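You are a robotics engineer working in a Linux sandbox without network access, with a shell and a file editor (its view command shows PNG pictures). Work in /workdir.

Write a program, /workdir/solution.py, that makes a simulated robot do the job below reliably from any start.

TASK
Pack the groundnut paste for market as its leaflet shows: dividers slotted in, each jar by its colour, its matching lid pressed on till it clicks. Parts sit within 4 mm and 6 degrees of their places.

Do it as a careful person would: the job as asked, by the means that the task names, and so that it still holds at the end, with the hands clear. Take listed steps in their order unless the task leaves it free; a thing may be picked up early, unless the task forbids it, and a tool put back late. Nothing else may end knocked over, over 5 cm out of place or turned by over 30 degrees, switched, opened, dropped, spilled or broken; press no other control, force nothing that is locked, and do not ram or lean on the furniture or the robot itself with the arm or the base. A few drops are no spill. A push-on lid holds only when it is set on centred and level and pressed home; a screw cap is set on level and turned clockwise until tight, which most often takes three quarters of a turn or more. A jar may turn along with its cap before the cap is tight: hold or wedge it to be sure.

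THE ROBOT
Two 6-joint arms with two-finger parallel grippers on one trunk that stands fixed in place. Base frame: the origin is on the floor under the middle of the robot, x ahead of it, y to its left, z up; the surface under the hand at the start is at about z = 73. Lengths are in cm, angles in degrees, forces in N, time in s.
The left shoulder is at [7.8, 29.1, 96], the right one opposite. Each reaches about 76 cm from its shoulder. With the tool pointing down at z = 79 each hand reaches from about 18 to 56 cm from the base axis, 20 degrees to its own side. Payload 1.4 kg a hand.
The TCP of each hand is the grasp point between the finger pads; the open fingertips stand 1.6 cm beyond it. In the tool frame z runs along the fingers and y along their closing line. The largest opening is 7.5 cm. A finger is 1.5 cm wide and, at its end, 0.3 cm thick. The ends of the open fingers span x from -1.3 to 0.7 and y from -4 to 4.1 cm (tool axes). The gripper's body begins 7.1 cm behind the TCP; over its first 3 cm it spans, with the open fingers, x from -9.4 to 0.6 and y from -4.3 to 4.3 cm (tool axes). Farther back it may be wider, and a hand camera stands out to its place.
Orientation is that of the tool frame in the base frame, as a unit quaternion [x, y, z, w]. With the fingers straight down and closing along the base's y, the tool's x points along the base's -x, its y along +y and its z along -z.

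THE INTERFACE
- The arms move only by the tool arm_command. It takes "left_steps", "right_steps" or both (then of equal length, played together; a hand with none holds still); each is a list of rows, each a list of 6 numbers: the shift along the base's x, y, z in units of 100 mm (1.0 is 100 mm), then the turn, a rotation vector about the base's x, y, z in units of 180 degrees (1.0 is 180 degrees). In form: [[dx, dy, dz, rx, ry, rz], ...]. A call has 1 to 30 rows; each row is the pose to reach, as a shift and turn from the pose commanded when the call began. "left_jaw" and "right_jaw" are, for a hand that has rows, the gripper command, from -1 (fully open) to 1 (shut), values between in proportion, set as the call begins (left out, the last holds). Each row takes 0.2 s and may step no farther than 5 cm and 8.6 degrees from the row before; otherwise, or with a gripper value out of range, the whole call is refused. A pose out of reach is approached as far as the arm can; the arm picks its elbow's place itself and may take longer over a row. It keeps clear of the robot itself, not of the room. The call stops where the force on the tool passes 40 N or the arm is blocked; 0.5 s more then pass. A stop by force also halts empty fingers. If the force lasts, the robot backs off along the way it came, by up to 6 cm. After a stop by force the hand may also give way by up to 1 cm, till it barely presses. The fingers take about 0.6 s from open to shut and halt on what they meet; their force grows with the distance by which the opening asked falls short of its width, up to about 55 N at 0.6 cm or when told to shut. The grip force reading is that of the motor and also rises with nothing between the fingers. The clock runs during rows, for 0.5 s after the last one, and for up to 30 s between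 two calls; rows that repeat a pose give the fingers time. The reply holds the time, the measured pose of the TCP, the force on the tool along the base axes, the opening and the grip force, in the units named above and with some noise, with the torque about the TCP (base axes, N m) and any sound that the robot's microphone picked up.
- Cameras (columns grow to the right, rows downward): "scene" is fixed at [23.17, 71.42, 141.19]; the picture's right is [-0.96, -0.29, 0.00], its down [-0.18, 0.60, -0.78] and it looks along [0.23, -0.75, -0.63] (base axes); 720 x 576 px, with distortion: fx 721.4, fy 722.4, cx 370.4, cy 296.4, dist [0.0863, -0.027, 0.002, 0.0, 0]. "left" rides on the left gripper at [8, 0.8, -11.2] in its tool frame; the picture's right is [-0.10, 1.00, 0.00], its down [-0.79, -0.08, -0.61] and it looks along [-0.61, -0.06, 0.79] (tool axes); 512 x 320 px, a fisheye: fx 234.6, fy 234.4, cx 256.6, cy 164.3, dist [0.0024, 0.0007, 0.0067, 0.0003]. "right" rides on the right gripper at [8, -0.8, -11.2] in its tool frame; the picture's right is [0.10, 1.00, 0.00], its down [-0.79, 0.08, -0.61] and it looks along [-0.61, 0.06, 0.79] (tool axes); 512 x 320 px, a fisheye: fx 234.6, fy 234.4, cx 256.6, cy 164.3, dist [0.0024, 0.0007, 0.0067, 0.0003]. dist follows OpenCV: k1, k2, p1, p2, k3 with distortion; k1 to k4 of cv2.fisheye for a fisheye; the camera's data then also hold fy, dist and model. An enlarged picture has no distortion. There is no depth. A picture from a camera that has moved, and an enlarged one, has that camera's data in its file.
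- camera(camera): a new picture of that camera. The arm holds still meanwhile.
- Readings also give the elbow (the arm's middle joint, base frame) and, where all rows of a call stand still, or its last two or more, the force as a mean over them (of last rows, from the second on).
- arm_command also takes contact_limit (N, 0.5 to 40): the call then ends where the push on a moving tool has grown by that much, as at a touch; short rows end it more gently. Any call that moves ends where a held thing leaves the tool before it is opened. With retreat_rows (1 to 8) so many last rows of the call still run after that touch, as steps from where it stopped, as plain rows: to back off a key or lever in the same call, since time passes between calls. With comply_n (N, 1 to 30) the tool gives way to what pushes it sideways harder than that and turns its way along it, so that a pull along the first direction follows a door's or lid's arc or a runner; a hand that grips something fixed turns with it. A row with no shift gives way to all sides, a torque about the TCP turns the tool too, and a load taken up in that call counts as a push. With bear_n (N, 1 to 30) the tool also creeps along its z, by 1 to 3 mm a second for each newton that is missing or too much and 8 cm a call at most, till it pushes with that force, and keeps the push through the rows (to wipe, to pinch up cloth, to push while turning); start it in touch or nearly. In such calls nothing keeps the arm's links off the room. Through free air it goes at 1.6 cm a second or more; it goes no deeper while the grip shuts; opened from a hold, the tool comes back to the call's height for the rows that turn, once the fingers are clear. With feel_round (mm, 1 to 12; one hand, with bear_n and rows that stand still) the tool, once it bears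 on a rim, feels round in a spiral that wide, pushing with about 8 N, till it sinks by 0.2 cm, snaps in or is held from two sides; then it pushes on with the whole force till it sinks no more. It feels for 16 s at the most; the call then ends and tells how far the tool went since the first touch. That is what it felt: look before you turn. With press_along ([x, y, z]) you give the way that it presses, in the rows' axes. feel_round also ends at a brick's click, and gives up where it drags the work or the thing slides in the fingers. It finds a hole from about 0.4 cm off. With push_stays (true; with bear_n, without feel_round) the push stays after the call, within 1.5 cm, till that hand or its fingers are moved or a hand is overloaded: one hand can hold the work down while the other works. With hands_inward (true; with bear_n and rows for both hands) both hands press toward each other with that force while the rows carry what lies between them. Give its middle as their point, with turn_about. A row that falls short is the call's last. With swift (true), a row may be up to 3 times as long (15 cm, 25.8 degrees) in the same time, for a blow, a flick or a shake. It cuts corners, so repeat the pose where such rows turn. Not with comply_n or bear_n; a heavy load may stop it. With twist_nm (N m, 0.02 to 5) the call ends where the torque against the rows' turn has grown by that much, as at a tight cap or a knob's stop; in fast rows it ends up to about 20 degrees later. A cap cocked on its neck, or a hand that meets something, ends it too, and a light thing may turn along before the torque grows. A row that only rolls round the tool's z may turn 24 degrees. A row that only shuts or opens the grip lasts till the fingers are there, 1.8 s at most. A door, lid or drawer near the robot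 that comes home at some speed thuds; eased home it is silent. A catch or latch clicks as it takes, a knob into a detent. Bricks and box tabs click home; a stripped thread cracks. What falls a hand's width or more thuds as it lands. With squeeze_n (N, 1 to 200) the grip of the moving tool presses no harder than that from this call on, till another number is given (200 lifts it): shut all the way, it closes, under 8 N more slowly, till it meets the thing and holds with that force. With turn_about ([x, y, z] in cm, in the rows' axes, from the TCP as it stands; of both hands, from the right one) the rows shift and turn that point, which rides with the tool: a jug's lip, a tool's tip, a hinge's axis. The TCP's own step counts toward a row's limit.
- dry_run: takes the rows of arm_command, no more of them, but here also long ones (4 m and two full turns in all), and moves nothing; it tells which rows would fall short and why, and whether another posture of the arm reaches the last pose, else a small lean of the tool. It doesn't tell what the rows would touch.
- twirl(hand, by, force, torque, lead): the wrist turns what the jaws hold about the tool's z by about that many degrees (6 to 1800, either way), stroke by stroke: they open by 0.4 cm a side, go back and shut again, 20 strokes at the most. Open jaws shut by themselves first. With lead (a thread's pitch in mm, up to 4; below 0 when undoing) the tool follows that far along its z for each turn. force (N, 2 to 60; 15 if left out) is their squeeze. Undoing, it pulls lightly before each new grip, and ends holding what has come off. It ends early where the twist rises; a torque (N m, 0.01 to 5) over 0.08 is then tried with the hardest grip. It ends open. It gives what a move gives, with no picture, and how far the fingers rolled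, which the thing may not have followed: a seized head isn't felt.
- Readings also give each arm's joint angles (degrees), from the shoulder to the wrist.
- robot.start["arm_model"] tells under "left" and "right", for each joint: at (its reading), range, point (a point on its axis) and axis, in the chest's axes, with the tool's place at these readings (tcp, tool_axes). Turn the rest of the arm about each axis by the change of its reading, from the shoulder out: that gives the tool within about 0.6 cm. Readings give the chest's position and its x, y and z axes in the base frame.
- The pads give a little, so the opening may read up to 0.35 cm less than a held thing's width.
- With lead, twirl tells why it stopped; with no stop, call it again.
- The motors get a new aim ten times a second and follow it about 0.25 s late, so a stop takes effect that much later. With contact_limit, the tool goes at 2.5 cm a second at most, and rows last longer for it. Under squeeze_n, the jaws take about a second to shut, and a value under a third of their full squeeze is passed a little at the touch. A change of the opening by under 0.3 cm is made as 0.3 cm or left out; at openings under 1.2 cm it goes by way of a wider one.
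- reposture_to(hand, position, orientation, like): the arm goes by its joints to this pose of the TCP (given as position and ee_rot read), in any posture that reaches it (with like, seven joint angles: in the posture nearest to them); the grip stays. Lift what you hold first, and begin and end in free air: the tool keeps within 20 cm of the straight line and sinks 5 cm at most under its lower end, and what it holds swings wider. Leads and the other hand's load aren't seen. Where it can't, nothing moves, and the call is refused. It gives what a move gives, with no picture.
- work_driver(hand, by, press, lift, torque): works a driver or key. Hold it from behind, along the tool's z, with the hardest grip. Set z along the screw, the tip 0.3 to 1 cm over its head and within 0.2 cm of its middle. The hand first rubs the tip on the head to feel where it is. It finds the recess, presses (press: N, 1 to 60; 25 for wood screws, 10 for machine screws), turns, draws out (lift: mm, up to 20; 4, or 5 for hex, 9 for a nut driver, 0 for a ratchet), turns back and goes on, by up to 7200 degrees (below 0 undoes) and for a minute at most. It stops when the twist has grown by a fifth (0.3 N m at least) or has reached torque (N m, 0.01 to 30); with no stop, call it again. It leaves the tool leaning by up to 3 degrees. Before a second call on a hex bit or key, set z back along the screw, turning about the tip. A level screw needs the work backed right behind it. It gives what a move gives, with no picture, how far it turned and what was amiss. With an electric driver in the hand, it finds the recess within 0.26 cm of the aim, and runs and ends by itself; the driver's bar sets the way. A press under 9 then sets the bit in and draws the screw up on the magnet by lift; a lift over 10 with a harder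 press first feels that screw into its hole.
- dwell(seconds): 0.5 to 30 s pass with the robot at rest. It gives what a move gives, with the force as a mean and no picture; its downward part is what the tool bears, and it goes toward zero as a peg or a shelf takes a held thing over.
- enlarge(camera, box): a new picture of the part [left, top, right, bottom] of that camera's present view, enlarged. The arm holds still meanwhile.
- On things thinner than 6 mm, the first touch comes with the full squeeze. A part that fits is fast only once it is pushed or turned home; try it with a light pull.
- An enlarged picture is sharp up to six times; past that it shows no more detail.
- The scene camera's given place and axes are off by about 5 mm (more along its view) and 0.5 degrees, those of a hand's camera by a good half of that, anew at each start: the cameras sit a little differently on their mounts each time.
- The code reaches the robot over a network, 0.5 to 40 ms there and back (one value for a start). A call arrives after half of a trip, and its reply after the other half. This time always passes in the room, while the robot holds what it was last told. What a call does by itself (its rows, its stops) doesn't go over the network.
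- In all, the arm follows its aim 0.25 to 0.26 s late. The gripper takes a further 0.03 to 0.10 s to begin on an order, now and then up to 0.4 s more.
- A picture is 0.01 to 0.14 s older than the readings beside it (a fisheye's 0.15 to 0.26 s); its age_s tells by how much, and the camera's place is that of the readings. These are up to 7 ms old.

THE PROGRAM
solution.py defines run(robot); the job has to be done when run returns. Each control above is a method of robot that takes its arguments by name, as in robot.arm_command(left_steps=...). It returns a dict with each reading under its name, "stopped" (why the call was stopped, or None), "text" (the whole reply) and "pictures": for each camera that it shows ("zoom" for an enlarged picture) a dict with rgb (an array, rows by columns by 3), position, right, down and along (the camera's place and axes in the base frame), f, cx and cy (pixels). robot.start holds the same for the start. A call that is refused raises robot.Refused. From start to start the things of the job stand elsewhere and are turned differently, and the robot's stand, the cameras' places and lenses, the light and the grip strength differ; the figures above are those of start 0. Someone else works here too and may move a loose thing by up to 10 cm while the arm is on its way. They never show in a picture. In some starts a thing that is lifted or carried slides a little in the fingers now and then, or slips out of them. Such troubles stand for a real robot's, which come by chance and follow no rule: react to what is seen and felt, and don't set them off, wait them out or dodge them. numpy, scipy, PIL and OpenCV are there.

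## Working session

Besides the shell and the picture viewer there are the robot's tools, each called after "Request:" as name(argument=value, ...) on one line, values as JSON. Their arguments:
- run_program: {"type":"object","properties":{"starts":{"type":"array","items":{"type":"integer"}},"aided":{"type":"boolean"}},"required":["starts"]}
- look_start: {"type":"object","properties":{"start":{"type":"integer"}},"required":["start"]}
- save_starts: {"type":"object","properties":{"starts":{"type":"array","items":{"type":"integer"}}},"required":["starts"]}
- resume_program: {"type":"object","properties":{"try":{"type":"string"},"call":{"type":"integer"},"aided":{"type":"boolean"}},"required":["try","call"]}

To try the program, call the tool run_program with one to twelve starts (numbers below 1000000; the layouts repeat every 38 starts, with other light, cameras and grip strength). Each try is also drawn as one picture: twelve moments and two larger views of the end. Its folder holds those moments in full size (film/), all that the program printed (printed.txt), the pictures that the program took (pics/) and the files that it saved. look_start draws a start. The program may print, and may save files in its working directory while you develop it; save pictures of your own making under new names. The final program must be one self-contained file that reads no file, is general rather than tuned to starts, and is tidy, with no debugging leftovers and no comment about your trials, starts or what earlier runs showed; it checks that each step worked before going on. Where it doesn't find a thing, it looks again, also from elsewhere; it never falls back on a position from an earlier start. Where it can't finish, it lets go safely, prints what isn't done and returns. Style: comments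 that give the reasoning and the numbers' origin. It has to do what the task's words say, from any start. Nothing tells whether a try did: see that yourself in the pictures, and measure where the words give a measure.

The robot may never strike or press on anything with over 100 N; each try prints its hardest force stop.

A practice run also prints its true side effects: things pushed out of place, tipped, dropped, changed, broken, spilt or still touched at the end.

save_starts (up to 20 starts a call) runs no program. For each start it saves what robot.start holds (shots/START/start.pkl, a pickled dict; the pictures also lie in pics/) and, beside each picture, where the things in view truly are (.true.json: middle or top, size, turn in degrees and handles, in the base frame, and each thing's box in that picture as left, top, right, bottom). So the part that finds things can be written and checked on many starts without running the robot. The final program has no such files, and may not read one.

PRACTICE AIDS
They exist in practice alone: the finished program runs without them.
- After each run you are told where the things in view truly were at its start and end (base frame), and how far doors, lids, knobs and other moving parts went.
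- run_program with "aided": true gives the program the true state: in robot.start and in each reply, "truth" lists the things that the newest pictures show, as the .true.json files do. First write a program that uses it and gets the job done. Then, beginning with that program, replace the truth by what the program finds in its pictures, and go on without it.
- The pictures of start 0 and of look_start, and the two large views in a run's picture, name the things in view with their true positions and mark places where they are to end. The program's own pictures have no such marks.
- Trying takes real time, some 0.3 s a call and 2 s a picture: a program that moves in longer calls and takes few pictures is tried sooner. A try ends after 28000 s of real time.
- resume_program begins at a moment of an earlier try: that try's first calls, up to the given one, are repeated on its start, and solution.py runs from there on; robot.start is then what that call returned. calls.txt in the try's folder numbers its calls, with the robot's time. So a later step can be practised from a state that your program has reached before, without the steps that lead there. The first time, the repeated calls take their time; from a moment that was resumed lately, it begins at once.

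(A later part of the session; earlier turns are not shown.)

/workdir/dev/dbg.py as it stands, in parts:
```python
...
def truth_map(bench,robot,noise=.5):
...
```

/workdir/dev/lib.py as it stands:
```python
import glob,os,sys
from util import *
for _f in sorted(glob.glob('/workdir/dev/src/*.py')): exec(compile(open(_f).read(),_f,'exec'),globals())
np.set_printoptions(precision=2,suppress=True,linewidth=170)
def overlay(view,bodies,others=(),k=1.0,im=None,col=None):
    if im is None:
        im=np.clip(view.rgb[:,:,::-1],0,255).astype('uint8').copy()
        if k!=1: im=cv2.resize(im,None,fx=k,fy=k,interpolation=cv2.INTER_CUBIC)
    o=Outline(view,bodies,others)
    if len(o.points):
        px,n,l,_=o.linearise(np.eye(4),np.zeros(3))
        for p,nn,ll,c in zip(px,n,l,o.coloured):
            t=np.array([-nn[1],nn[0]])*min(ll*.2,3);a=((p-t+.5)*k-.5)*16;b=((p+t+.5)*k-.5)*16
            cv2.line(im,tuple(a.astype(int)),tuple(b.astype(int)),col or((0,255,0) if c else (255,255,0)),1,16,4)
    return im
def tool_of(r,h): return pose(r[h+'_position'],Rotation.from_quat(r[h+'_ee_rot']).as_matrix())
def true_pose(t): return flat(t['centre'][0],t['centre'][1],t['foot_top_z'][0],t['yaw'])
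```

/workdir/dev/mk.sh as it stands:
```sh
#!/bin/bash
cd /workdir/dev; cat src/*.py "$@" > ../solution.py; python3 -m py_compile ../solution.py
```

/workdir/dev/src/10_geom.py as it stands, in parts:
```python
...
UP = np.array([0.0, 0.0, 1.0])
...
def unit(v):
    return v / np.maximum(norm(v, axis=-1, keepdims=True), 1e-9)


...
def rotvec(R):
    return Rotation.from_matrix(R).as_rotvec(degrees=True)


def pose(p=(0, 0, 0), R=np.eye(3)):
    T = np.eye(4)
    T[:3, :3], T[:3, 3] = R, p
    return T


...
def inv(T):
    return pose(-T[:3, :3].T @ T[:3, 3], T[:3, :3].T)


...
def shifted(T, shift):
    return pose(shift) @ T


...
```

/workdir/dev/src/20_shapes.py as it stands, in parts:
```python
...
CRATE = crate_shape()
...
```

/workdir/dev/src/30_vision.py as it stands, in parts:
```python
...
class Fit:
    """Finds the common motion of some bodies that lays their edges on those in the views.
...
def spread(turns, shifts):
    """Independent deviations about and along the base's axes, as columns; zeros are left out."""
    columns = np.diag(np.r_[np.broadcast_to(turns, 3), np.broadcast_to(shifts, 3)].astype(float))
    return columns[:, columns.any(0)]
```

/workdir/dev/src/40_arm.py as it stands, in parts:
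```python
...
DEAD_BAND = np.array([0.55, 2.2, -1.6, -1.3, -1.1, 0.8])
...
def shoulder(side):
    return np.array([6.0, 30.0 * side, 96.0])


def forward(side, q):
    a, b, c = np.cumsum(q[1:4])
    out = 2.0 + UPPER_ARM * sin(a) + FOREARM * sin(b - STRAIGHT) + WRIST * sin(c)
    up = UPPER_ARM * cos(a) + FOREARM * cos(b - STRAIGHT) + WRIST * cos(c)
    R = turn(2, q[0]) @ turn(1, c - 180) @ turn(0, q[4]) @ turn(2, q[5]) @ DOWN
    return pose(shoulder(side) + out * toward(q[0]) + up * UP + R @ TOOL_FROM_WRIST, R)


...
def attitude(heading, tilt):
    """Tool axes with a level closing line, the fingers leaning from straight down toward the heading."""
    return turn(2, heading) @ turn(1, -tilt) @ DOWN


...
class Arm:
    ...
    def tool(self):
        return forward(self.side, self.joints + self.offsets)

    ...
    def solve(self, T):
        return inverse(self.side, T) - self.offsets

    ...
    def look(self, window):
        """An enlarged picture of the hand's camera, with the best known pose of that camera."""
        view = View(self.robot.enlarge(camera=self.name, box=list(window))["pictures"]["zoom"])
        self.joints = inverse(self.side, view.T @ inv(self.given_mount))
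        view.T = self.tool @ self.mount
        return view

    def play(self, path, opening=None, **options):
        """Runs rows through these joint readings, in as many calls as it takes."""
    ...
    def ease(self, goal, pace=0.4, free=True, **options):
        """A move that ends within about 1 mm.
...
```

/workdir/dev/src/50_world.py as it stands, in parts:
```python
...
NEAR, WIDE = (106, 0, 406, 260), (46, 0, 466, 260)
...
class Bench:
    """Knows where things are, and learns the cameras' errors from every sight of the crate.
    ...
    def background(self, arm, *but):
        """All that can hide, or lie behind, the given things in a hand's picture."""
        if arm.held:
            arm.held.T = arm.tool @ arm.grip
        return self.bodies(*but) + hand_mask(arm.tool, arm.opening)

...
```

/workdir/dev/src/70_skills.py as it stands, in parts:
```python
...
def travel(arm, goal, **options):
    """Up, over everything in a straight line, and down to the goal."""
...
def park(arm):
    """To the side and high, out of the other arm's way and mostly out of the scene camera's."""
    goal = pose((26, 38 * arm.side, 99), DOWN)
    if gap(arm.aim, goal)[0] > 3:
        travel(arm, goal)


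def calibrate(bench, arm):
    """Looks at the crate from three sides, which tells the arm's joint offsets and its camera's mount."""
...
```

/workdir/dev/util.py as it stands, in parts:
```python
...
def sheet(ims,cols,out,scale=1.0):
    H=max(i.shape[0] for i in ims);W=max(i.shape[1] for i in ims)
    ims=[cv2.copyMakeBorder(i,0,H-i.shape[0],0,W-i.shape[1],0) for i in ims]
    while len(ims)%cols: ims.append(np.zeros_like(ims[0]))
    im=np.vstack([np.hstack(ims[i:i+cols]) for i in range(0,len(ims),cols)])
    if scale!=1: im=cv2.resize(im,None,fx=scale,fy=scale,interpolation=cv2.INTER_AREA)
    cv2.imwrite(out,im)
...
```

```bash
cd /workdir/dev; cat > fs.py <<'EOF'
import sys,glob
from util import *
# fs.py run n1 n2 ... (a-b ranges)  -> v/a.png
d=sorted(glob.glob(f'/workdir/runs/{sys.argv[1]}*'))[-1]
ns=[]
for a in sys.argv[2:]:
    ns+=list(range(int(a.split('-')[0]),int(a.split('-')[-1])+1))
ims=[cv2.imread(f'{d}/f{n:04d}.jpg') for n in ns];ims=[i for i in ims if i is not None]
sheet(ims,min(len(ims),3 if len(ims)<7 else 4),'/workdir/dev/v/a.png',1 if len(ims)<7 else .8)
EOF
head -75 ../runs/013_start3/printed.txt | cut -c1-210; python3 fs.py 013 20 23 24 57 59 61
```

```text
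['the crate', 'long divider', 'short divider', 'short divider', 'yellow jar', 'yellow jar', 'yellow jar', 'red jar', 'red jar', 'red jar', 'yellow lid', 'yellow lid', 'yellow lid', 'red lid', 'red lid', 'red li
    [1] fingers score 0.63 n 60 z 1.3 [-0.05 -0.11  0.04  0.2   0.12 -0.19]
    [2] crate score 0.79 n 618 z 1.4 [-0.77  1.66 -3.44 -0.18 -0.53 -0.12]
  calibrated right [ 0.15  0.26 -0.27 -1.69 -0.19  1.03] [1.   1.2  1.2  1.5  1.5  3.   0.9  0.59 1.   0.6  0.51 2.48] [ 49.33   1.71 -95.3 ]
    [3] crate score 0.83 n 618 z 1.7 [ 0.94 -0.84  0.11  0.04  0.16  0.15]
  calibrated right [-0.03  0.09 -0.   -1.58  0.3   3.44] [1.   1.2  1.2  1.5  1.5  3.   0.89 0.54 0.93 0.55 0.27 1.08] [ 49.17   1.79 -93.06]
    [4] crate score 0.81 n 562 z 1.5 [ 0.14 -0.25  0.31 -0.03 -0.1  -0.13]
  calibrated right [ 0.01 -0.18  0.3  -1.47  0.32  3.16] [1.   1.2  1.2  1.5  1.5  3.   0.89 0.48 0.85 0.47 0.21 0.89] [ 49.     1.66 -93.16]
    [5] fingers score 0.59 n 55 z 1.5 [ 0.03 -0.09 -0.02 -0.12  0.27  0.2 ]
    [6] crate score 0.78 n 598 z 1.6 [-1.7  -0.6   1.96 -0.4  -0.75  0.52]
  calibrated left [ 0.74  0.42  0.11  0.81  0.77 -2.02] [0.35 0.58 0.96 0.59 0.38 0.96 0.39 0.47 0.83 0.47 0.21 0.86] [ 48.58   2.14 -92.35]
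    [7] crate score 0.66 n 538 z 1.8 [ 0.17 -0.44  0.13  0.02  0.2  -0.21]
  calibrated left [ 0.86  0.21  0.18  1.15  0.54 -1.85] [0.33 0.52 0.86 0.51 0.25 0.7  0.33 0.47 0.83 0.47 0.2  0.74] [ 48.45   2.33 -92.04]
    [8] crate score 0.76 n 620 z 1.3 [-0.31 -0.15  0.05  0.12 -0.09  0.07]
  calibrated left [ 0.83  0.53 -0.33  1.49  0.56 -2.04] [0.3  0.4  0.7  0.41 0.2  0.63 0.26 0.47 0.83 0.47 0.2  0.69] [ 48.51   2.25 -92.23]
PLAN long divider 0.87 left 12 0.0 -58 -92 55.6
    [9] long divider score 0.87 n 135 z 0.7 [-0.12  0.08  0.47 -0.48 -0.14  0.03]
    [10] long divider score 0.98 n 128 z 1.4 [-0.18  0.14  0.26 -0.02  0.26  0.1 ]
    [11] long divider score 0.89 n 112 z 0.4 [-0.   -0.11  0.11  0.03  0.03  0.02]
  take miss [ 0.03  0.19 -0.05]
  grip 0.54 32.3
    [12] held long divider score 0.88 n 53 z 1.8 [-2.14 -0.27 -0.27 -0.04  0.04 -0.04]
    [13] crate score 0.74 n 538 z 1.2 [-0.11  0.18 -0.29 -0.01 -0.05 -0.08]
    [14] held long divider score 0.60 n 54 z 0.8 [-0.64  0.47  0.   -0.01  0.    0.01]
    [15] crate score 0.76 n 516 z 1.7 [-0.2  -0.09 -0.02  0.01 -0.14  0.16]
    [16] held long divider score 0.62 n 50 z 0.5 [-0.28  0.31 -0.03 -0.02  0.    0.02]
     ends [-0.01 -0.33  4.45 -0.01 -0.35  4.51] tilt 1.3022426516419012
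    [17] crate score 0.75 n 501 z 2.3 [-0.33 -0.22 -0.13  0.13 -0.16  0.17]
    [18] held long divider score 0.65 n 57 z 0.5 [-0.87  0.24  0.02  0.    0.01 -0.04]
     ends [ 0.11 -0.21  4.2   0.11 -0.11  4.48] tilt 0.8239940779172424
    [19] crate score 0.74 n 493 z 3.1 [ 0.04  0.33 -0.14 -0.29  0.15 -0.22]
    [20] held long divider score 0.72 n 60 z 0.2 [-0.4   0.04 -0.09  0.    0.01  0.01]
     ends [0.26 0.26 4.06 0.25 0.3  4.27] tilt 0.6348569721189339
    [21] crate score 0.76 n 505 z 0.7 [-0.1   0.01 -0.13 -0.06 -0.02 -0.03]
    [22] held long divider score 0.68 n 60 z 0.2 [-0.28  0.06  0.05  0.    0.   -0.  ]
     ends [ 0.15 -0.06  4.34  0.15 -0.06  4.49] tilt 0.4782318658365468
    [23] crate score 0.76 n 507 z 1.5 [-0.2  -0.18 -0.05  0.12 -0.03  0.13]
    [24] held long divider score 0.67 n 50 z 0.3 [-0.3   0.11  0.09 -0.01  0.01 -0.  ]
     ends [ 0.06 -0.37  3.82  0.06 -0.3   3.89] tilt 0.5341492540779076
    [25] crate score 0.76 n 503 z 1.2 [ 0.01  0.12 -0.13 -0.12  0.06 -0.07]
    [26] held long divider score 0.73 n 52 z 0.3 [-0.78  0.08 -0.04  0.    0.01 -0.02]
     ends [0.23 0.25 4.24 0.23 0.24 4.58] tilt 1.084878483734514
    [27] crate score 0.77 n 503 z 0.7 [ 0.    0.02 -0.17 -0.07  0.   -0.03]
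    [28] held long divider score 0.63 n 49 z 0.1 [-0.4   0.04 -0.01 -0.    0.   -0.01]
     ends [-0.08 -0.29  4.14 -0.08 -0.23  4.18] tilt 0.2778545553746225
    [29] crate score 0.75 n 489 z 1.4 [-0.05 -0.05 -0.38 -0.08 -0.09  0.03]
    [30] held long divider score 0.74 n 53 z 0.4 [-0.37 -0.08 -0.2   0.01  0.01 -0.  ]
     ends [-0.03 -0.26  3.   -0.03 -0.18  2.99] tilt 0.057794904114079525
    [31] crate score 0.73 n 411 z 1.0 [-0.14 -0.18 -0.29 -0.08 -0.11 -0.03]
    [32] held long divider score 0.96 n 54 z 0.5 [ 0.24 -0.21 -0.02  0.03  0.03  0.02]
     ends [ 0.01 -0.1   0.08  0.01 -0.04  0.06] tilt 0.05442897768408515
    [33] crate score 0.75 n 487 z 0.5 [-0.05 -0.01 -0.07  0.06  0.03  0.01]
    [34] long divider score 0.97 n 120 z 0.8 [ 0.04 -0.23  0.01  0.07 -0.03 -0.04]
     ends [ 0.04  0.04 -0.03  0.04  0.06 -0.06] tilt 0.2426006156816054
PLAN short divider 0.85 left 12 -2.6 -58 -3 118.4
    [35] short divider score 0.89 n 86 z 1.2 [-0.07  0.01  0.74  0.36 -0.85  0.12]
    [36] short divider score 0.96 n 84 z 1.1 [-0.    0.03 -0.35 -0.09  0.22 -0.01]
    [37] short divider score 0.81 n 73 z 0.9 [-0.06  0.07 -0.18 -0.08 -0.    0.1 ]
  take miss [ 0.4  -0.64 -0.19]
    [38] short divider score 0.82 n 73 z 0.7 [-0.06  0.08  0.02  0.01  0.04  0.09]
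  take miss [ 0.38 -0.58 -0.11]
    [39] short divider score 0.81 n 77 z 0.6 [-0.06  0.07  0.   -0.03  0.03  0.07]
  take miss [ 0.35 -0.54 -0.03]
  grip 0.54 32.3
    [40] held short divider score 0.78 n 21 z 0.6 [ 0.68  0.36 -0.06 -0.02  0.1   0.05]
    [41] crate score 0.81 n 637 z 4.4 [ 0.37  0.63  0.85 -0.13  0.43 -0.24]
    [42] held short divider score 0.56 n 16 z 0.4 [ 0.05  0.76 -0.   -0.06  0.    0.05]
    [43] crate score 0.87 n 553 z 2.5 [-0.23 -0.42 -0.19  0.28 -0.1   0.04]
    [44] held short divider score 0.89 n 28 z 1.0 [ 0.03  1.12 -0.   -0.22  0.02 -0.  ]
     ends [-0.36 -0.21  4.42 -0.36 -0.11  4.14] tilt 1.2822446903173974
    [45] crate score 0.86 n 548 z 1.3 [-0.19 -0.28  0.1  -0.07  0.04  0.05]
    [46] held short divider score 0.88 n 27 z 0.5 [-0.01  0.71  0.01 -0.07  0.01  0.08]
     ends [ 0.17 -0.2   3.8   0.17 -0.19  3.67] tilt 0.5451948679379659
    [47] crate score 0.86 n 568 z 2.2 [-0.1  -0.17  0.32 -0.23  0.13 -0.  ]
    [48] held short divider score 0.85 n 28 z 0.4 [ 0.01  0.41 -0.01 -0.04  0.01  0.07]
```

View /workdir/dev/v/a.png

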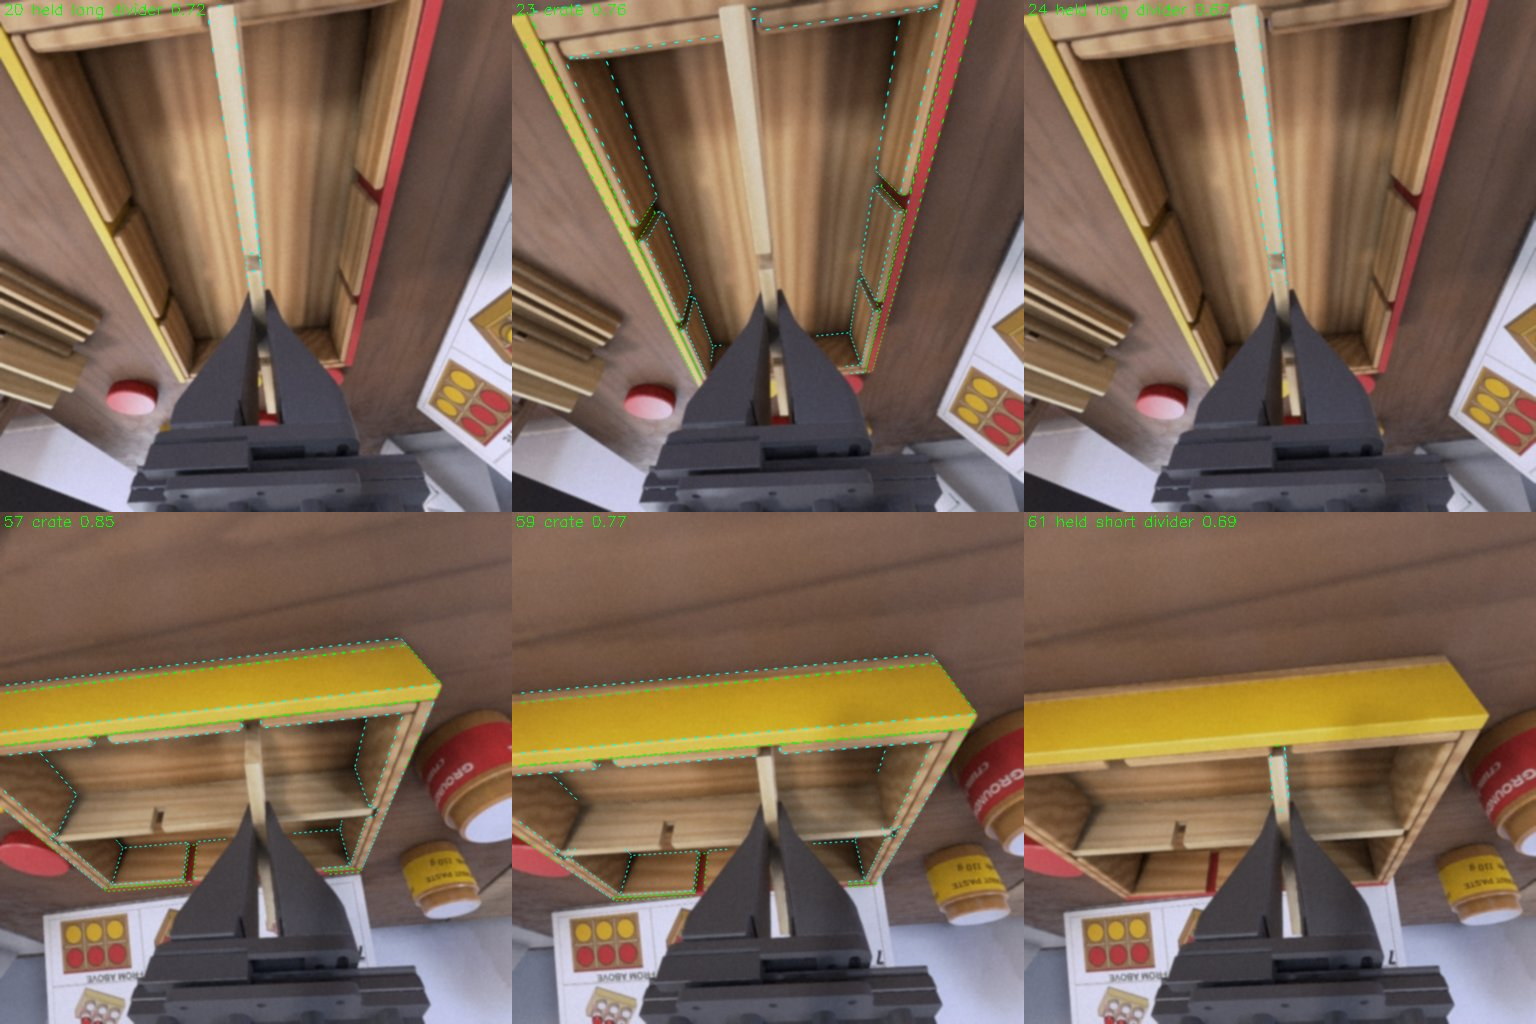

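```bash
cd /workdir/dev; cat > e8.py <<'EOF'
import pickle
def run(robot):
    bench=Bench(robot)
    for a in bench.arms: park(a)
    truth_map(bench,robot)
    arm=bench.arms[0];calibrate(bench,arm)
    log=[];rng=np.random.default_rng(0)
    goal=pose(bench.crate.T[:3,3]+[0,0,9],attitude(-90,12));travel(arm,goal);arm.ease(goal)
    def rec(tag):
        v=arm.look(NEAR);f=Fit([v],[(bench.crate.T,CRATE)],bench.background(arm,bench.crate),arm.tool[:3,3],spread(.7,.4))
        true=inv(f.motion)@arm.tool
        log.append((tag,arm.rest.copy(),arm.joints.copy(),arm.solve(true),np.array(arm.reply['left_joint angles']),f.score))
    for i in range(10):
        arm.ease(shifted(goal,rng.normal(size=3)*.15),free=False);rec('ease')
        if i<4: arm.play([arm.rest]*3);rec('wait')
    for j in range(6):
      for sgn in (1,1,-1,-1):
        e=np.eye(6)[j]*abs(DEAD_BAND[j])*sgn*1.3
        arm.play([arm.rest+e,arm.rest+e,arm.rest]);rec('pulse%d%+d'%(j,sgn))
    pickle.dump((log,arm.offsets),open('log.pkl','wb'))
EOF
./mk.sh dbg.py e8.py
```

```text
(no output)
```

Request:
run_program(starts=[3], aided=true)

```text
start 3: the program ran to its end; ended at 106 s after 91 calls; force stops 0; side effects: none; picture: runs/014_start3/film.png
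truly, at the start (base frame, cm): market crate middle [48.6, 1.6, 75.3], turned -93.0 degrees; long divider middle [31.2, 0.1, 75.6], turned -58.0 degrees; short divider middle [24.1, -4.2, 75.6], turned -58.0 degrees; short divider middle [27.7, -2.0, 75.6], turned -58.0 degrees; smooth paste jar middle [62.5, 20.9, 76.1], turned 156.0 degrees; smooth paste jar middle [44.5, 26.9, 76.1], turned -85.0 degrees; smooth paste jar middle [30.3, 20.0, 76.1], turned -36.0 degrees; crunchy paste jar middle [53.5, 26.9, 76.1], turned -110.0 degrees; crunchy paste jar middle [48.4, 18.4, 76.1], turned 114.0 degrees; crunchy paste jar middle [36.6, 28.5, 76.1], turned -174.0 degrees; jar lid middle [55.2, -29.3, 73.8], turned 49.0 degrees; jar lid middle [44.3, -14.3, 73.8], turned 5.0 degrees; jar lid middle [32.5, -27.5, 73.8], turned -172.0 degrees; jar lid middle [53.1, -16.4, 73.8], turned 11.0 degrees; jar lid middle [45.0, -26.7, 73.8], turned -15.0 degrees; jar lid middle [31.6, -15.8, 73.8], turned 16.0 degrees
truly, at the end (base frame, cm): market crate middle [48.6, 1.6, 75.3], turned -93.0 degrees; long divider middle [31.2, 0.1, 75.6], turned -58.0 degrees; short divider middle [24.1, -4.2, 75.6], turned -58.0 degrees; short divider middle [27.7, -2.0, 75.6], turned -58.0 degrees; smooth paste jar middle [62.5, 20.9, 76.1], turned 156.0 degrees; smooth paste jar middle [44.5, 26.9, 76.1], turned -85.0 degrees; smooth paste jar middle [30.3, 20.0, 76.1], turned -36.0 degrees; crunchy paste jar middle [53.5, 26.9, 76.1], turned -110.0 degrees; crunchy paste jar middle [48.4, 18.4, 76.1], turned 114.0 degrees; crunchy paste jar middle [36.6, 28.5, 76.1], turned -174.0 degrees; jar lid middle [55.2, -29.3, 73.8], turned 49.0 degrees; jar lid middle [44.3, -14.3,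 73.8], turned 5.0 degrees; jar lid middle [32.5, -27.5, 73.8], turned -172.0 degrees; jar lid middle [53.1, -16.4, 73.8], turned 11.0 degrees; jar lid middle [45.0, -26.7, 73.8], turned -15.0 degrees; jar lid middle [31.6, -15.8, 73.8], turned 16.0 degrees
['the crate', 'long divider', 'short divider', 'short divider', 'yellow jar', 'yellow jar', 'yellow jar', 'red jar', 'red jar', 'red jar', 'yellow lid', 'yellow lid', 'yellow lid', 'red lid', 'red lid', 'red lid', 'the rack']
    [1] fingers score 0.58 n 53 z 1.6 [ 0.01 -0.08 -0.01 -0.13  0.27  0.22]
    [2] crate score 0.78 n 586 z 1.0 [-1.72 -0.66  1.89 -0.02 -0.56  0.49]
  calibrated left [-0.02  0.23  0.33  0.89  0.87 -0.98] [0.91 0.6  0.99 0.59 0.53 2.47 1.   1.2  1.2  1.5  1.5  3.  ] [ 48.16   1.76 -91.95]
    [3] crate score 0.67 n 548 z 1.5 [ 0.22  0.09 -0.14  0.01  0.04 -0.26]
  calibrated left [ 0.04  0.19  0.14  1.2   0.54 -1.74] [0.9  0.54 0.88 0.53 0.27 1.06 1.   1.2  1.2  1.5  1.5  3.  ] [ 48.06   1.7  -92.74]
    [4] crate score 0.74 n 598 z 1.2 [-0.31 -0.16  0.13  0.12  0.02  0.01]
  calibrated left [ 0.04  0.42 -0.25  1.51  0.57 -1.96] [0.9  0.42 0.73 0.42 0.21 0.88 1.   1.2  1.2  1.5  1.5  3.  ] [ 48.13   1.72 -92.89]
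```

```bash
cd /workdir/dev; cat > p.py <<'EOF'
from lib import *
log,off=pickle.load(open(sorted(glob.glob('../runs/*/log.pkl'))[-1],'rb'))
q0=log[0][1]
for tag,rest,j,t,ja,sc in log:
    F=lambda q:forward(1,q+off)[:3,3]
    print(f'{tag:8s} rd-cmd',j-rest,'tr-rd',t-j,'| pos rd-cmd',F(j)-F(rest),'tr-rd',F(t)-F(j))
EOF
python3 p.py
```

```text
ease     rd-cmd [-0.1  -0.13  0.32 -0.46  0.02  0.09] tr-rd [ 0.08  0.35 -0.66  0.4   0.38  0.03] | pos rd-cmd [ 0.01 -0.12 -0.03] tr-rd [0.14 0.12 0.  ]
wait     rd-cmd [-0.13 -0.13  0.32 -0.46  0.02  0.09] tr-rd [ 0.09  0.34 -0.53  0.37  0.4   0.03] | pos rd-cmd [-0.01 -0.14 -0.03] tr-rd [ 0.11  0.16 -0.05]
ease     rd-cmd [-0.17 -0.2   0.72 -0.49 -0.01  0.16] tr-rd [ 0.08  0.37 -0.02  0.31  0.3   0.01] | pos rd-cmd [-0.16 -0.08 -0.15] tr-rd [-0.09  0.26 -0.3 ]
wait     rd-cmd [-0.17 -0.19  0.69 -0.45 -0.01  0.16] tr-rd [ 0.05  0.27 -0.48  0.35  0.38  0.05] | pos rd-cmd [-0.16 -0.08 -0.14] tr-rd [ 0.09  0.13 -0.01]
ease     rd-cmd [-0.13 -0.14  0.03 -0.05 -0.02  0.15] tr-rd [ 0.12  0.47 -0.89  0.65  0.28 -0.01] | pos rd-cmd [-0.04 -0.13  0.11] tr-rd [ 0.11  0.15 -0.01]
wait     rd-cmd [-0.14 -0.13  0.   -0.04 -0.02  0.15] tr-rd [ 0.1   0.3  -0.54  0.41  0.32  0.01] | pos rd-cmd [-0.04 -0.14  0.11] tr-rd [ 0.1   0.16 -0.01]
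ease     rd-cmd [-0.09 -0.48  0.54 -0.48 -0.14  0.04] tr-rd [ 0.02  0.26 -0.39  0.24  0.42  0.08] | pos rd-cmd [-0.01 -0.14  0.17] tr-rd [ 0.09  0.1  -0.04]
wait     rd-cmd [-0.1  -0.49  0.58 -0.5  -0.14  0.04] tr-rd [ 0.05  0.32 -0.54  0.35  0.37  0.05] | pos rd-cmd [-0.03 -0.15  0.16] tr-rd [ 0.1   0.12 -0.03]
ease     rd-cmd [-0.1  -0.05  0.32 -0.21 -0.14  0.19] tr-rd [ 0.11  0.51 -0.89  0.65  0.31 -0.01] | pos rd-cmd [-0.13 -0.08 -0.1 ] tr-rd [ 0.12  0.14 -0.03]
ease     rd-cmd [-0.18 -0.19  0.53 -0.52  0.06  0.19] tr-rd [ 0.08  0.48 -0.83  0.54  0.35 -0.  ] | pos rd-cmd [-0.08 -0.13 -0.07] tr-rd [ 0.13  0.13 -0.04]
ease     rd-cmd [-0.21  0.3   1.15 -0.45 -0.08  0.18] tr-rd [ 0.05  0.52 -0.83  0.67  0.19 -0.07] | pos rd-cmd [-0.48  0.07 -0.76] tr-rd [ 0.04  0.1  -0.07]
ease     rd-cmd [-0.15 -0.15 -0.55 -0.07 -0.03  0.18] tr-rd [ 0.03  0.06 -0.12  0.13  0.44  0.1 ] | pos rd-cmd [ 0.17 -0.3   0.37] tr-rd [0.07 0.14 0.01]
ease     rd-cmd [-0.15  0.63  0.61 -0.52 -0.04  0.05] tr-rd [ 0.05  0.47 -0.74  0.53  0.22 -0.04] | pos rd-cmd [-0.27  0.   -0.8 ] tr-rd [ 0.06  0.09 -0.07]
ease     rd-cmd [-0.23 -0.61  0.72 -0.76 -0.01  0.3 ] tr-rd [ 0.01  0.18 -0.34  0.26  0.41  0.06] | pos rd-cmd [-0.03 -0.25  0.21] tr-rd [0.08 0.1  0.  ]
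pulse0+1 rd-cmd [-0.13 -0.6   0.3  -0.35 -0.03  0.32] tr-rd [ 0.14  0.27 -0.58  0.42  0.38  0.01] | pos rd-cmd [ 0.03 -0.19  0.38] tr-rd [0.15 0.18 0.03]
pulse0+1 rd-cmd [-0.09 -0.67 -0.08 -0.12 -0.01  0.28] tr-rd [ 0.1   0.18 -0.1   0.18  0.42  0.07] | pos rd-cmd [ 0.13 -0.21  0.61] tr-rd [ 0.05  0.22 -0.11]
pulse0-1 rd-cmd [-0.35 -0.49 -0.45  0.1  -0.02  0.31] tr-rd [-0.07 -0.15  0.24 -0.09  0.46  0.07] | pos rd-cmd [ 0.03 -0.42  0.61] tr-rd [0.01 0.08 0.03]
pulse0-1 rd-cmd [-0.31 -0.52 -0.35  0.05 -0.02  0.28] tr-rd [-0.1  -0.1   0.13 -0.03  0.44  0.09] | pos rd-cmd [ 0.04 -0.38  0.6 ] tr-rd [-0.    0.05  0.03]
pulse1+1 rd-cmd [-0.27  0.07  1.46 -0.46 -0.01  0.28] tr-rd [-0.07  0.74 -1.32  0.93  0.24 -0.03] | pos rd-cmd [-0.57  0.09 -0.7 ] tr-rd [ 0.04 -0.01 -0.05]
pulse1+1 rd-cmd [-0.27  0.47  1.3  -0.46 -0.02  0.27] tr-rd [-0.05  0.71 -1.16  0.8   0.23 -0.04] | pos rd-cmd [-0.6   0.1  -0.97] tr-rd [ 0.04  0.   -0.08]
pulse1-1 rd-cmd [-0.24 -1.59  0.84 -0.37 -0.01  0.29] tr-rd [-0.15 -0.12  0.18 -0.06  0.42  0.09] | pos rd-cmd [-0.03 -0.26  0.98] tr-rd [-0.03  0.01  0.03]
pulse1-1 rd-cmd [-0.22 -1.34 -0.25 -0.29 -0.02  0.26] tr-rd [-0.18 -0.38  0.11  0.1   0.46  0.11] | pos rd-cmd [ 0.32 -0.48  1.26] tr-rd [-0.03 -0.01  0.28]
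pulse2+1 rd-cmd [-0.27 -1.12 -0.04 -0.26 -0.    0.27] tr-rd [-0.13 -0.29  1.86 -0.26  0.45  0.14] | pos rd-cmd [ 0.16 -0.43  0.97] tr-rd [-0.56  0.41 -0.59]
pulse2+1 rd-cmd [-0.27 -0.86  0.73 -0.04 -0.04  0.26] tr-rd [-0.1   0.09  0.21  0.14  0.41  0.1 ] | pos rd-cmd [-0.25 -0.14  0.41] tr-rd [-0.13  0.13 -0.16]
pulse2-1 rd-cmd [-0.26 -0.87 -0.35 -0.13 -0.04  0.26] tr-rd [-0.12  0.06 -1.58  0.22  0.5   0.14] | pos rd-cmd [ 0.19 -0.45  0.9 ] tr-rd [ 0.51 -0.32  0.68]
pulse2-1 rd-cmd [-0.29 -0.75  0.73 -0.48 -0.02  0.28] tr-rd [-0.06  0.17 -0.99  0.37  0.4   0.06] | pos rd-cmd [-0.13 -0.24  0.31] tr-rd [ 0.25 -0.1   0.3 ]
pulse3+1 rd-cmd [-0.24 -0.78  0.54  0.35 -0.03  0.28] tr-rd [-0.12  0.22 -0.36  0.34  0.4   0.06] | pos rd-cmd [-0.32 -0.06  0.42] tr-rd [-0.02  0.03 -0.02]
pulse3+1 rd-cmd [-0.28 -0.85  0.46  0.24 -0.02  0.27] tr-rd [-0.07  0.22  0.06  0.34  0.36  0.06] | pos rd-cmd [-0.25 -0.14  0.51] tr-rd [-0.16  0.17 -0.21]
pulse3-1 rd-cmd [-0.25 -0.78  0.01 -0.64 -0.02  0.28] tr-rd [-0.12  0.09 -0.19 -0.17  0.45  0.06] | pos rd-cmd [ 0.22 -0.45  0.67] tr-rd [ 0.13 -0.06  0.02]
pulse3-1 rd-cmd [-0.25 -0.75 -0.01 -0.76 -0.01  0.27] tr-rd [-0.11  0.06 -0.14  0.14  0.44  0.05] | pos rd-cmd [ 0.27 -0.48  0.66] tr-rd [0.01 0.03 0.01]
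pulse4+1 rd-cmd [-0.26 -0.72 -0.09 -0.69  0.44  0.28] tr-rd [-0.08  0.03 -0.04  0.07  0.48  0.05] | pos rd-cmd [ 0.34 -0.38  0.67] tr-rd [ 0.02  0.07 -0.  ]
pulse4+1 rd-cmd [-0.26 -0.72 -0.07 -0.69  0.54  0.28] tr-rd [-0.08  0.08 -0.13  0.13  0.49  0.05] | pos rd-cmd [ 0.35 -0.34  0.66] tr-rd [ 0.02  0.06 -0.01]
pulse4-1 rd-cmd [-0.22 -0.77  0.25 -0.15 -0.61  0.28] tr-rd [-0.13  0.08 -0.56  0.21  0.37  0.08] | pos rd-cmd [-0.13 -0.39  0.54] tr-rd [ 0.12 -0.09  0.19]
pulse4-1 rd-cmd [-0.19 -0.78  0.29 -0.18 -0.63  0.26] tr-rd [-0.14  0.07 -0.2   0.12  0.36  0.1 ] | pos rd-cmd [-0.12 -0.37  0.53] tr-rd [ 0.   -0.03  0.03]
pulse5+1 rd-cmd [-0.21 -0.81  0.32 -0.2  -0.57  0.52] tr-rd [-0.13  0.08 -0.17  0.08  0.33  0.12] | pos rd-cmd [-0.13 -0.36  0.54] tr-rd [ 0.   -0.02  0.01]
pulse5+1 rd-cmd [-0.26 -0.81  0.31 -0.19 -0.57  0.53] tr-rd [-0.06  0.14 -0.28  0.15  0.33  0.11] | pos rd-cmd [-0.16 -0.4   0.54] tr-rd [0.04 0.01 0.01]
pulse5-1 rd-cmd [-0.25 -0.71  0.18 -0.16 -0.55 -0.05] tr-rd [-0.08 -0.05  0.03  0.01  0.33  0.04] | pos rd-cmd [-0.09 -0.41  0.52] tr-rd [0.01 0.03 0.04]
pulse5-1 rd-cmd [-0.28 -0.68  0.11 -0.15 -0.54 -0.12] tr-rd [-0.05 -0.08  0.11 -0.04  0.33  0.05] | pos rd-cmd [-0.08 -0.44  0.53] tr-rd [0.01 0.05 0.02]
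```

```bash
cd /workdir/dev; cat > e9.py <<'EOF'
import pickle
def run(robot):
    bench=Bench(robot)
    for a in bench.arms: park(a)
    arm=bench.arms[0];rng=np.random.default_rng(0)
    DB=DEAD_BAND
    V={'h1 1.3-.5':(DB,1,1.3,.5,12),
       'h1 1.0-.4':(DB,1,1.0,.4,12),
       'h1 b.8':(DB*[1.3,1,.5,1,1,1],1,1.4,.5,12),
       'h1 b0':(DB*[1.3,1,0,1,1,1],1,1.4,.5,12),
       'h1 b+':(DB*[1.3,.9,-.3,1,1,1],1,1.3,.5,12),
       'h2 b0':(DB*[1.2,1,0,1,1,1],2,1.05,.5,16),
       'h2 b+':(DB*[1.2,.9,-.4,1,1,1],2,1.05,.5,16),
       'h3 b+':(DB*[1.2,.9,-.3,1,1,1],3,1.1,.6,18),
       'h2 long':(DB,2,1.0,.3,24)}
    res={k:[] for k in V}
    for p,hd,tl in (((48,2,86),-90,12),((57,0,86),-25,32),((42,14,86),0,12)):
        goal=pose(p,attitude(hd,tl));travel(arm,goal);q0=arm.solve(goal)
        for k,(db,h,hi,lo,n) in V.items():
            E=[]
            for i in range(6):
                g=shifted(goal,rng.normal(size=3)*[.2,.2,.4]);q=arm.solve(g)
                try: arm.play([q+db*s*(-1)**(j//h) for j,s in enumerate(np.linspace(hi,lo,n))]+[q,q],swift=False)
                except robot.Refused: print('refused',k);continue
                out=unit(g[:3,3]-shoulder(1))*[1,1,0];out=unit(out)
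                d=arm.tool[:3,3]-g[:3,3];E.append(np.r_[d@out,d@np.cross(UP,out),d[2],rotvec(arm.tool[:3,:3]@g[:3,:3].T)[2],arm.joints-q])
            if E:res[k].append((np.mean(E,0),np.std(E,0,ddof=1)))
    for k in V:
        print(f'{k:10s} sd',np.sqrt(np.mean([s**2 for m,s in res[k]],0)),'means',*[m[:3] for m,s in res[k]])
EOF
./mk.sh dbg.py e9.py
```

```text
(no output)
```

Request:
run_program(starts=[3,5], aided=true)

```text
start 3: the program ran to its end; ended at 586 s after 167 calls; force stops 0; side effects: none; picture: runs/015_start3/film.png
truly, at the start (base frame, cm): market crate middle [48.6, 1.6, 75.3], turned -93.0 degrees; long divider middle [31.2, 0.1, 75.6], turned -58.0 degrees; short divider middle [24.1, -4.2, 75.6], turned -58.0 degrees; short divider middle [27.7, -2.0, 75.6], turned -58.0 degrees; smooth paste jar middle [62.5, 20.9, 76.1], turned 156.0 degrees; smooth paste jar middle [44.5, 26.9, 76.1], turned -85.0 degrees; smooth paste jar middle [30.3, 20.0, 76.1], turned -36.0 degrees; crunchy paste jar middle [53.5, 26.9, 76.1], turned -110.0 degrees; crunchy paste jar middle [48.4, 18.4, 76.1], turned 114.0 degrees; crunchy paste jar middle [36.6, 28.5, 76.1], turned -174.0 degrees; jar lid middle [55.2, -29.3, 73.8], turned 49.0 degrees; jar lid middle [44.3, -14.3, 73.8], turned 5.0 degrees; jar lid middle [32.5, -27.5, 73.8], turned -172.0 degrees; jar lid middle [53.1, -16.4, 73.8], turned 11.0 degrees; jar lid middle [45.0, -26.7, 73.8], turned -15.0 degrees; jar lid middle [31.6, -15.8, 73.8], turned 16.0 degrees
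truly, at the end (base frame, cm): market crate middle [48.6, 1.6, 75.3], turned -93.0 degrees; long divider middle [31.2, 0.1, 75.6], turned -58.0 degrees; short divider middle [24.1, -4.2, 75.6], turned -58.0 degrees; short divider middle [27.7, -2.0, 75.6], turned -58.0 degrees; smooth paste jar middle [62.5, 20.9, 76.1], turned 156.0 degrees; smooth paste jar middle [44.5, 26.9, 76.1], turned -85.0 degrees; smooth paste jar middle [30.3, 20.0, 76.1], turned -36.0 degrees; crunchy paste jar middle [53.5, 26.9, 76.1], turned -110.0 degrees; crunchy paste jar middle [48.4, 18.4, 76.1], turned 114.0 degrees; crunchy paste jar middle [36.6, 28.5, 76.1], turned -174.0 degrees; jar lid middle [55.2, -29.3, 73.8], turned 49.0 degrees; jar lid middle [44.3, -14.3, 73.8], turned 5.0 degrees; jar lid middle [32.5, -27.5, 73.8], turned -172.0 degrees; jar lid middle [53.1, -16.4, 73.8], turned 11.0 degrees; jar lid middle [45.0, -26.7, 73.8], turned -15.0 degrees; jar lid middle [31.6, -15.8, 73.8], turned 16.0 degrees
refused h1 b0
refused h1 b0
refused h1 b0
refused h1 b0
refused h1 b0
refused h1 b0
refused h1 b0
refused h1 b0
refused h1 b0
refused h1 b0
refused h1 b0
refused h1 b0
refused h1 b+
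refused h1 b+
refused h1 b+
refused h1 b+
refused h1 b+
refused h1 b+
h1 1.3-.5  sd [0.14 0.1  0.48 0.14 0.12 0.42 0.5  0.29 0.08 0.12] means [-0.06  0.04 -0.13] [-0.09 -0.04 -0.27] [-0.18 -0.12 -0.35]
h1 1.0-.4  sd [0.15 0.09 0.52 0.07 0.11 0.57 0.34 0.2  0.07 0.15] means [-0.28 -0.03 -0.58] [-0.07 -0.   -0.27] [-0.04 -0.13 -0.15]
h1 b.8     sd [0.16 0.07 0.57 0.08 0.08 0.62 0.46 0.3  0.05 0.13] means [-0.22  0.04 -0.51] [-0.19 -0.03 -0.63] [-0.1  -0.06 -0.31]
h1 b0      sd [0.19 0.08 0.23 0.07 0.12 0.23 0.35 0.15 0.07 0.09] means [-0.14 -0.05 -0.31]
h1 b+      sd [0.16 0.07 0.44 0.11 0.09 0.39 0.59 0.3  0.09 0.11] means [-0.07  0.04 -0.15] [-0.06 -0.08 -0.1 ]
h2 b0      sd [0.12 0.04 0.27 0.1  0.05 0.38 0.52 0.31 0.07 0.09] means [-0.12 -0.01 -0.18] [-0.21 -0.01 -0.48] [-0.09 -0.05 -0.15]
h2 b+      sd [0.17 0.05 0.33 0.09 0.05 0.24 0.41 0.2  0.07 0.07] means [-0.07 -0.03 -0.17] [-0.11 -0.   -0.27] [-0.15 -0.04 -0.17]
h3 b+      sd [0.15 0.05 0.42 0.08 0.07 0.4  0.34 0.3  0.07 0.07] means [-0.13 -0.03 -0.02] [-0.07 -0.05 -0.07] [-0.14 -0.07 -0.19]
h2 long    sd [0.08 0.05 0.18 0.12 0.05 0.2  0.24 0.2  0.08 0.09] means [-0.17  0.02 -0.37] [-0.23 -0.07 -0.54] [-0.12 -0.02 -0.19]

start 5: the program ran to its end; ended at 589 s after 167 calls; force stops 0; side effects: none; picture: runs/015_start5/film.png
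truly, at the start (base frame, cm): market crate middle [51.5, 11.5, 75.3], turned -90.0 degrees; long divider middle [39.1, 12.9, 75.6], turned -102.0 degrees; short divider middle [30.9, 14.7, 75.6], turned -102.0 degrees; short divider middle [35.0, 13.8, 75.6], turned -102.0 degrees; smooth paste jar middle [64.4, 24.3, 76.1], turned -116.0 degrees; smooth paste jar middle [49.5, 36.9, 76.1], turned -85.0 degrees; smooth paste jar middle [38.6, 27.5, 76.1], turned -88.0 degrees; crunchy paste jar middle [58.6, 34.0, 76.1], turned -145.0 degrees; crunchy paste jar middle [47.4, 28.5, 76.1], turned -72.0 degrees; crunchy paste jar middle [37.5, 35.5, 76.1], turned -109.0 degrees; jar lid middle [62.8, -13.7, 73.8], turned -1.0 degrees; jar lid middle [51.5, -8.3, 73.8], turned -63.0 degrees; jar lid middle [36.0, -16.7, 73.8], turned -104.0 degrees; jar lid middle [62.9, -5.5, 73.8], turned -85.0 degrees; jar lid middle [49.3, -19.4, 73.8], turned 155.0 degrees; jar lid middle [34.8, -5.3, 73.8], turned 40.0 degrees
truly, at the end (base frame, cm): market crate middle [51.5, 11.5, 75.3], turned -90.0 degrees; long divider middle [39.1, 12.9, 75.6], turned -102.0 degrees; short divider middle [30.9, 14.7, 75.6], turned -102.0 degrees; short divider middle [35.0, 13.8, 75.6], turned -102.0 degrees; smooth paste jar middle [64.4, 24.3, 76.1], turned -116.0 degrees; smooth paste jar middle [49.5, 36.9, 76.1], turned -85.0 degrees; smooth paste jar middle [38.6, 27.5, 76.1], turned -88.0 degrees; crunchy paste jar middle [58.6, 34.0, 76.1], turned -145.0 degrees; crunchy paste jar middle [47.4, 28.5, 76.1], turned -72.0 degrees; crunchy paste jar middle [37.5, 35.5, 76.1], turned -109.0 degrees; jar lid middle [62.8, -13.7, 73.8], turned -1.0 degrees; jar lid middle [51.5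, -8.3, 73.8], turned -63.0 degrees; jar lid middle [36.0, -16.7, 73.8], turned -104.0 degrees; jar lid middle [62.9, -5.5, 73.8], turned -85.0 degrees; jar lid middle [49.3, -19.4, 73.8], turned 155.0 degrees; jar lid middle [34.8, -5.3, 73.8], turned 40.0 degrees
refused h1 b0
refused h1 b0
refused h1 b0
refused h1 b0
refused h1 b0
refused h1 b0
refused h1 b0
refused h1 b0
refused h1 b0
refused h1 b0
refused h1 b0
refused h1 b0
refused h1 b+
refused h1 b+
refused h1 b+
refused h1 b+
refused h1 b+
refused h1 b+
h1 1.3-.5  sd [0.13 0.08 0.35 0.14 0.08 0.43 0.53 0.26 0.07 0.15] means [-0.27  0.08 -0.48] [-0.13 -0.12 -0.27] [-0.15 -0.08 -0.42]
h1 1.0-.4  sd [0.11 0.08 0.38 0.12 0.09 0.5  0.36 0.32 0.1  0.18] means [-0.19 -0.05 -0.46] [-0.09 -0.02 -0.42] [-0.07 -0.18 -0.22]
h1 b.8     sd [0.14 0.08 0.47 0.14 0.09 0.52 0.4  0.18 0.06 0.21] means [-0.19 -0.03 -0.48] [-0.23 -0.07 -0.69] [-0.12 -0.11 -0.36]
h1 b0      sd [0.24 0.06 0.24 0.14 0.08 0.15 0.43 0.11 0.07 0.15] means [-0.12 -0.14 -0.26]
h1 b+      sd [0.22 0.08 0.48 0.09 0.1  0.44 0.68 0.26 0.07 0.16] means [-0.   -0.04 -0.05] [-0.09 -0.13 -0.14]
h2 b0      sd [0.17 0.05 0.27 0.08 0.06 0.28 0.43 0.19 0.09 0.08] means [-0.1  -0.04 -0.25] [-0.23 -0.04 -0.48] [-0.07 -0.09 -0.14]
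h2 b+      sd [0.13 0.04 0.28 0.09 0.07 0.27 0.56 0.31 0.1  0.08] means [-0.14 -0.02 -0.24] [-0.13 -0.05 -0.3 ] [-0.1  -0.1  -0.16]
h3 b+      sd [0.14 0.03 0.21 0.09 0.05 0.18 0.51 0.35 0.11 0.06] means [-0.15 -0.02 -0.3 ] [-0.19 -0.09 -0.36] [-0.2 -0.1 -0.2]
h2 long    sd [0.14 0.06 0.28 0.09 0.07 0.23 0.29 0.17 0.08 0.06] means [-0.16 -0.03 -0.27] [-0.21 -0.08 -0.58] [-0.08 -0.1  -0.19]
```

```bash
cd /workdir/dev; cat > e10.py <<'EOF'
import pickle
def run(robot):
    bench=Bench(robot)
    for a in bench.arms: park(a)
    arm=bench.arms[0];rng=np.random.default_rng(0)
    SAG=np.array([0,.15,.2,-.15,0,0]);DBW=np.array([.6,1.7,.5,1.1,.85,.6]);log=[]
    def task(q,g):
        T=forward(1,q);out=unit((g[:3,3]-shoulder(1))*[1,1,0]);d=T[:3,3]-g[:3,3]
        return np.r_[d@out,d@np.cross(UP,out),d[2],rotvec(T[:3,:3]@g[:3,:3].T)[2]]
    for p,hd,tl in (((48,2,86),-90,12),((57,0,86),-25,32),((42,14,86),0,12)):
        goal=pose(p,attitude(hd,tl));travel(arm,goal)
        for trial in range(8):
            g=shifted(goal,rng.normal(size=3)*[.2,.2,.2])
            q=arm.solve(g);mode=trial%2
            arm.play([q+DEAD_BAND*s*(-1)**(j//2) for j,s in enumerate(np.linspace(1,.3,16))]+[q,q])
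            hist=[];raw=[]
            for it in range(5):
                q=arm.joints.copy();e=task(q,g);hist.append(e)
                J=np.array([(task(q+.01*x,g)-e)/.01 for x in np.eye(6)]).T
                dq=np.zeros(6);dq[3:]=-np.linalg.solve(J[[0,1,3]][:,3:],e[[0,1,3]])
                dq[abs(dq)<.08]=0
                c=q+dq-SAG
                if mode==0: u=c+np.sign(dq)*DBW;arm.play([(c+u)/2,u,u,c])
                else: arm.play([c+DBW*(dq!=0)*s*(-1)**(j//2) for j,s in enumerate(np.linspace(1.3,.7,8))]+[c])
                raw.append((dq,arm.joints-q))
            q=arm.joints.copy();hist.append(task(q,g))
            da=-.9/J[2,1];c=q-SAG;ea=np.eye(6)[1]
            arm.play([c+ea*x for x in np.r_[.6,1.1,np.linspace(1.5,1.6+da,7)]]+[c+ea*da])
            dq=arm.joints-q;pred=task(q+ea*dq[1],g)
            log.append((mode,np.array(hist),raw,da,dq,task(arm.joints,g)-pred))
    for m in (0,1):
        H=np.array([l[1] for l in log if l[0]==m]);print('mode',m);print(np.sqrt((H**2).mean(0)).T)
    print('sink dq',np.mean([l[4] for l in log],0),np.std([l[4] for l in log],0),np.mean([l[3] for l in log]),'dev',np.mean([l[5] for l in log],0),np.std([l[5] for l in log],0))
    pickle.dump(log,open('log.pkl','wb'))
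EOF
./mk.sh dbg.py e10.py
```

```text
(no output)
```

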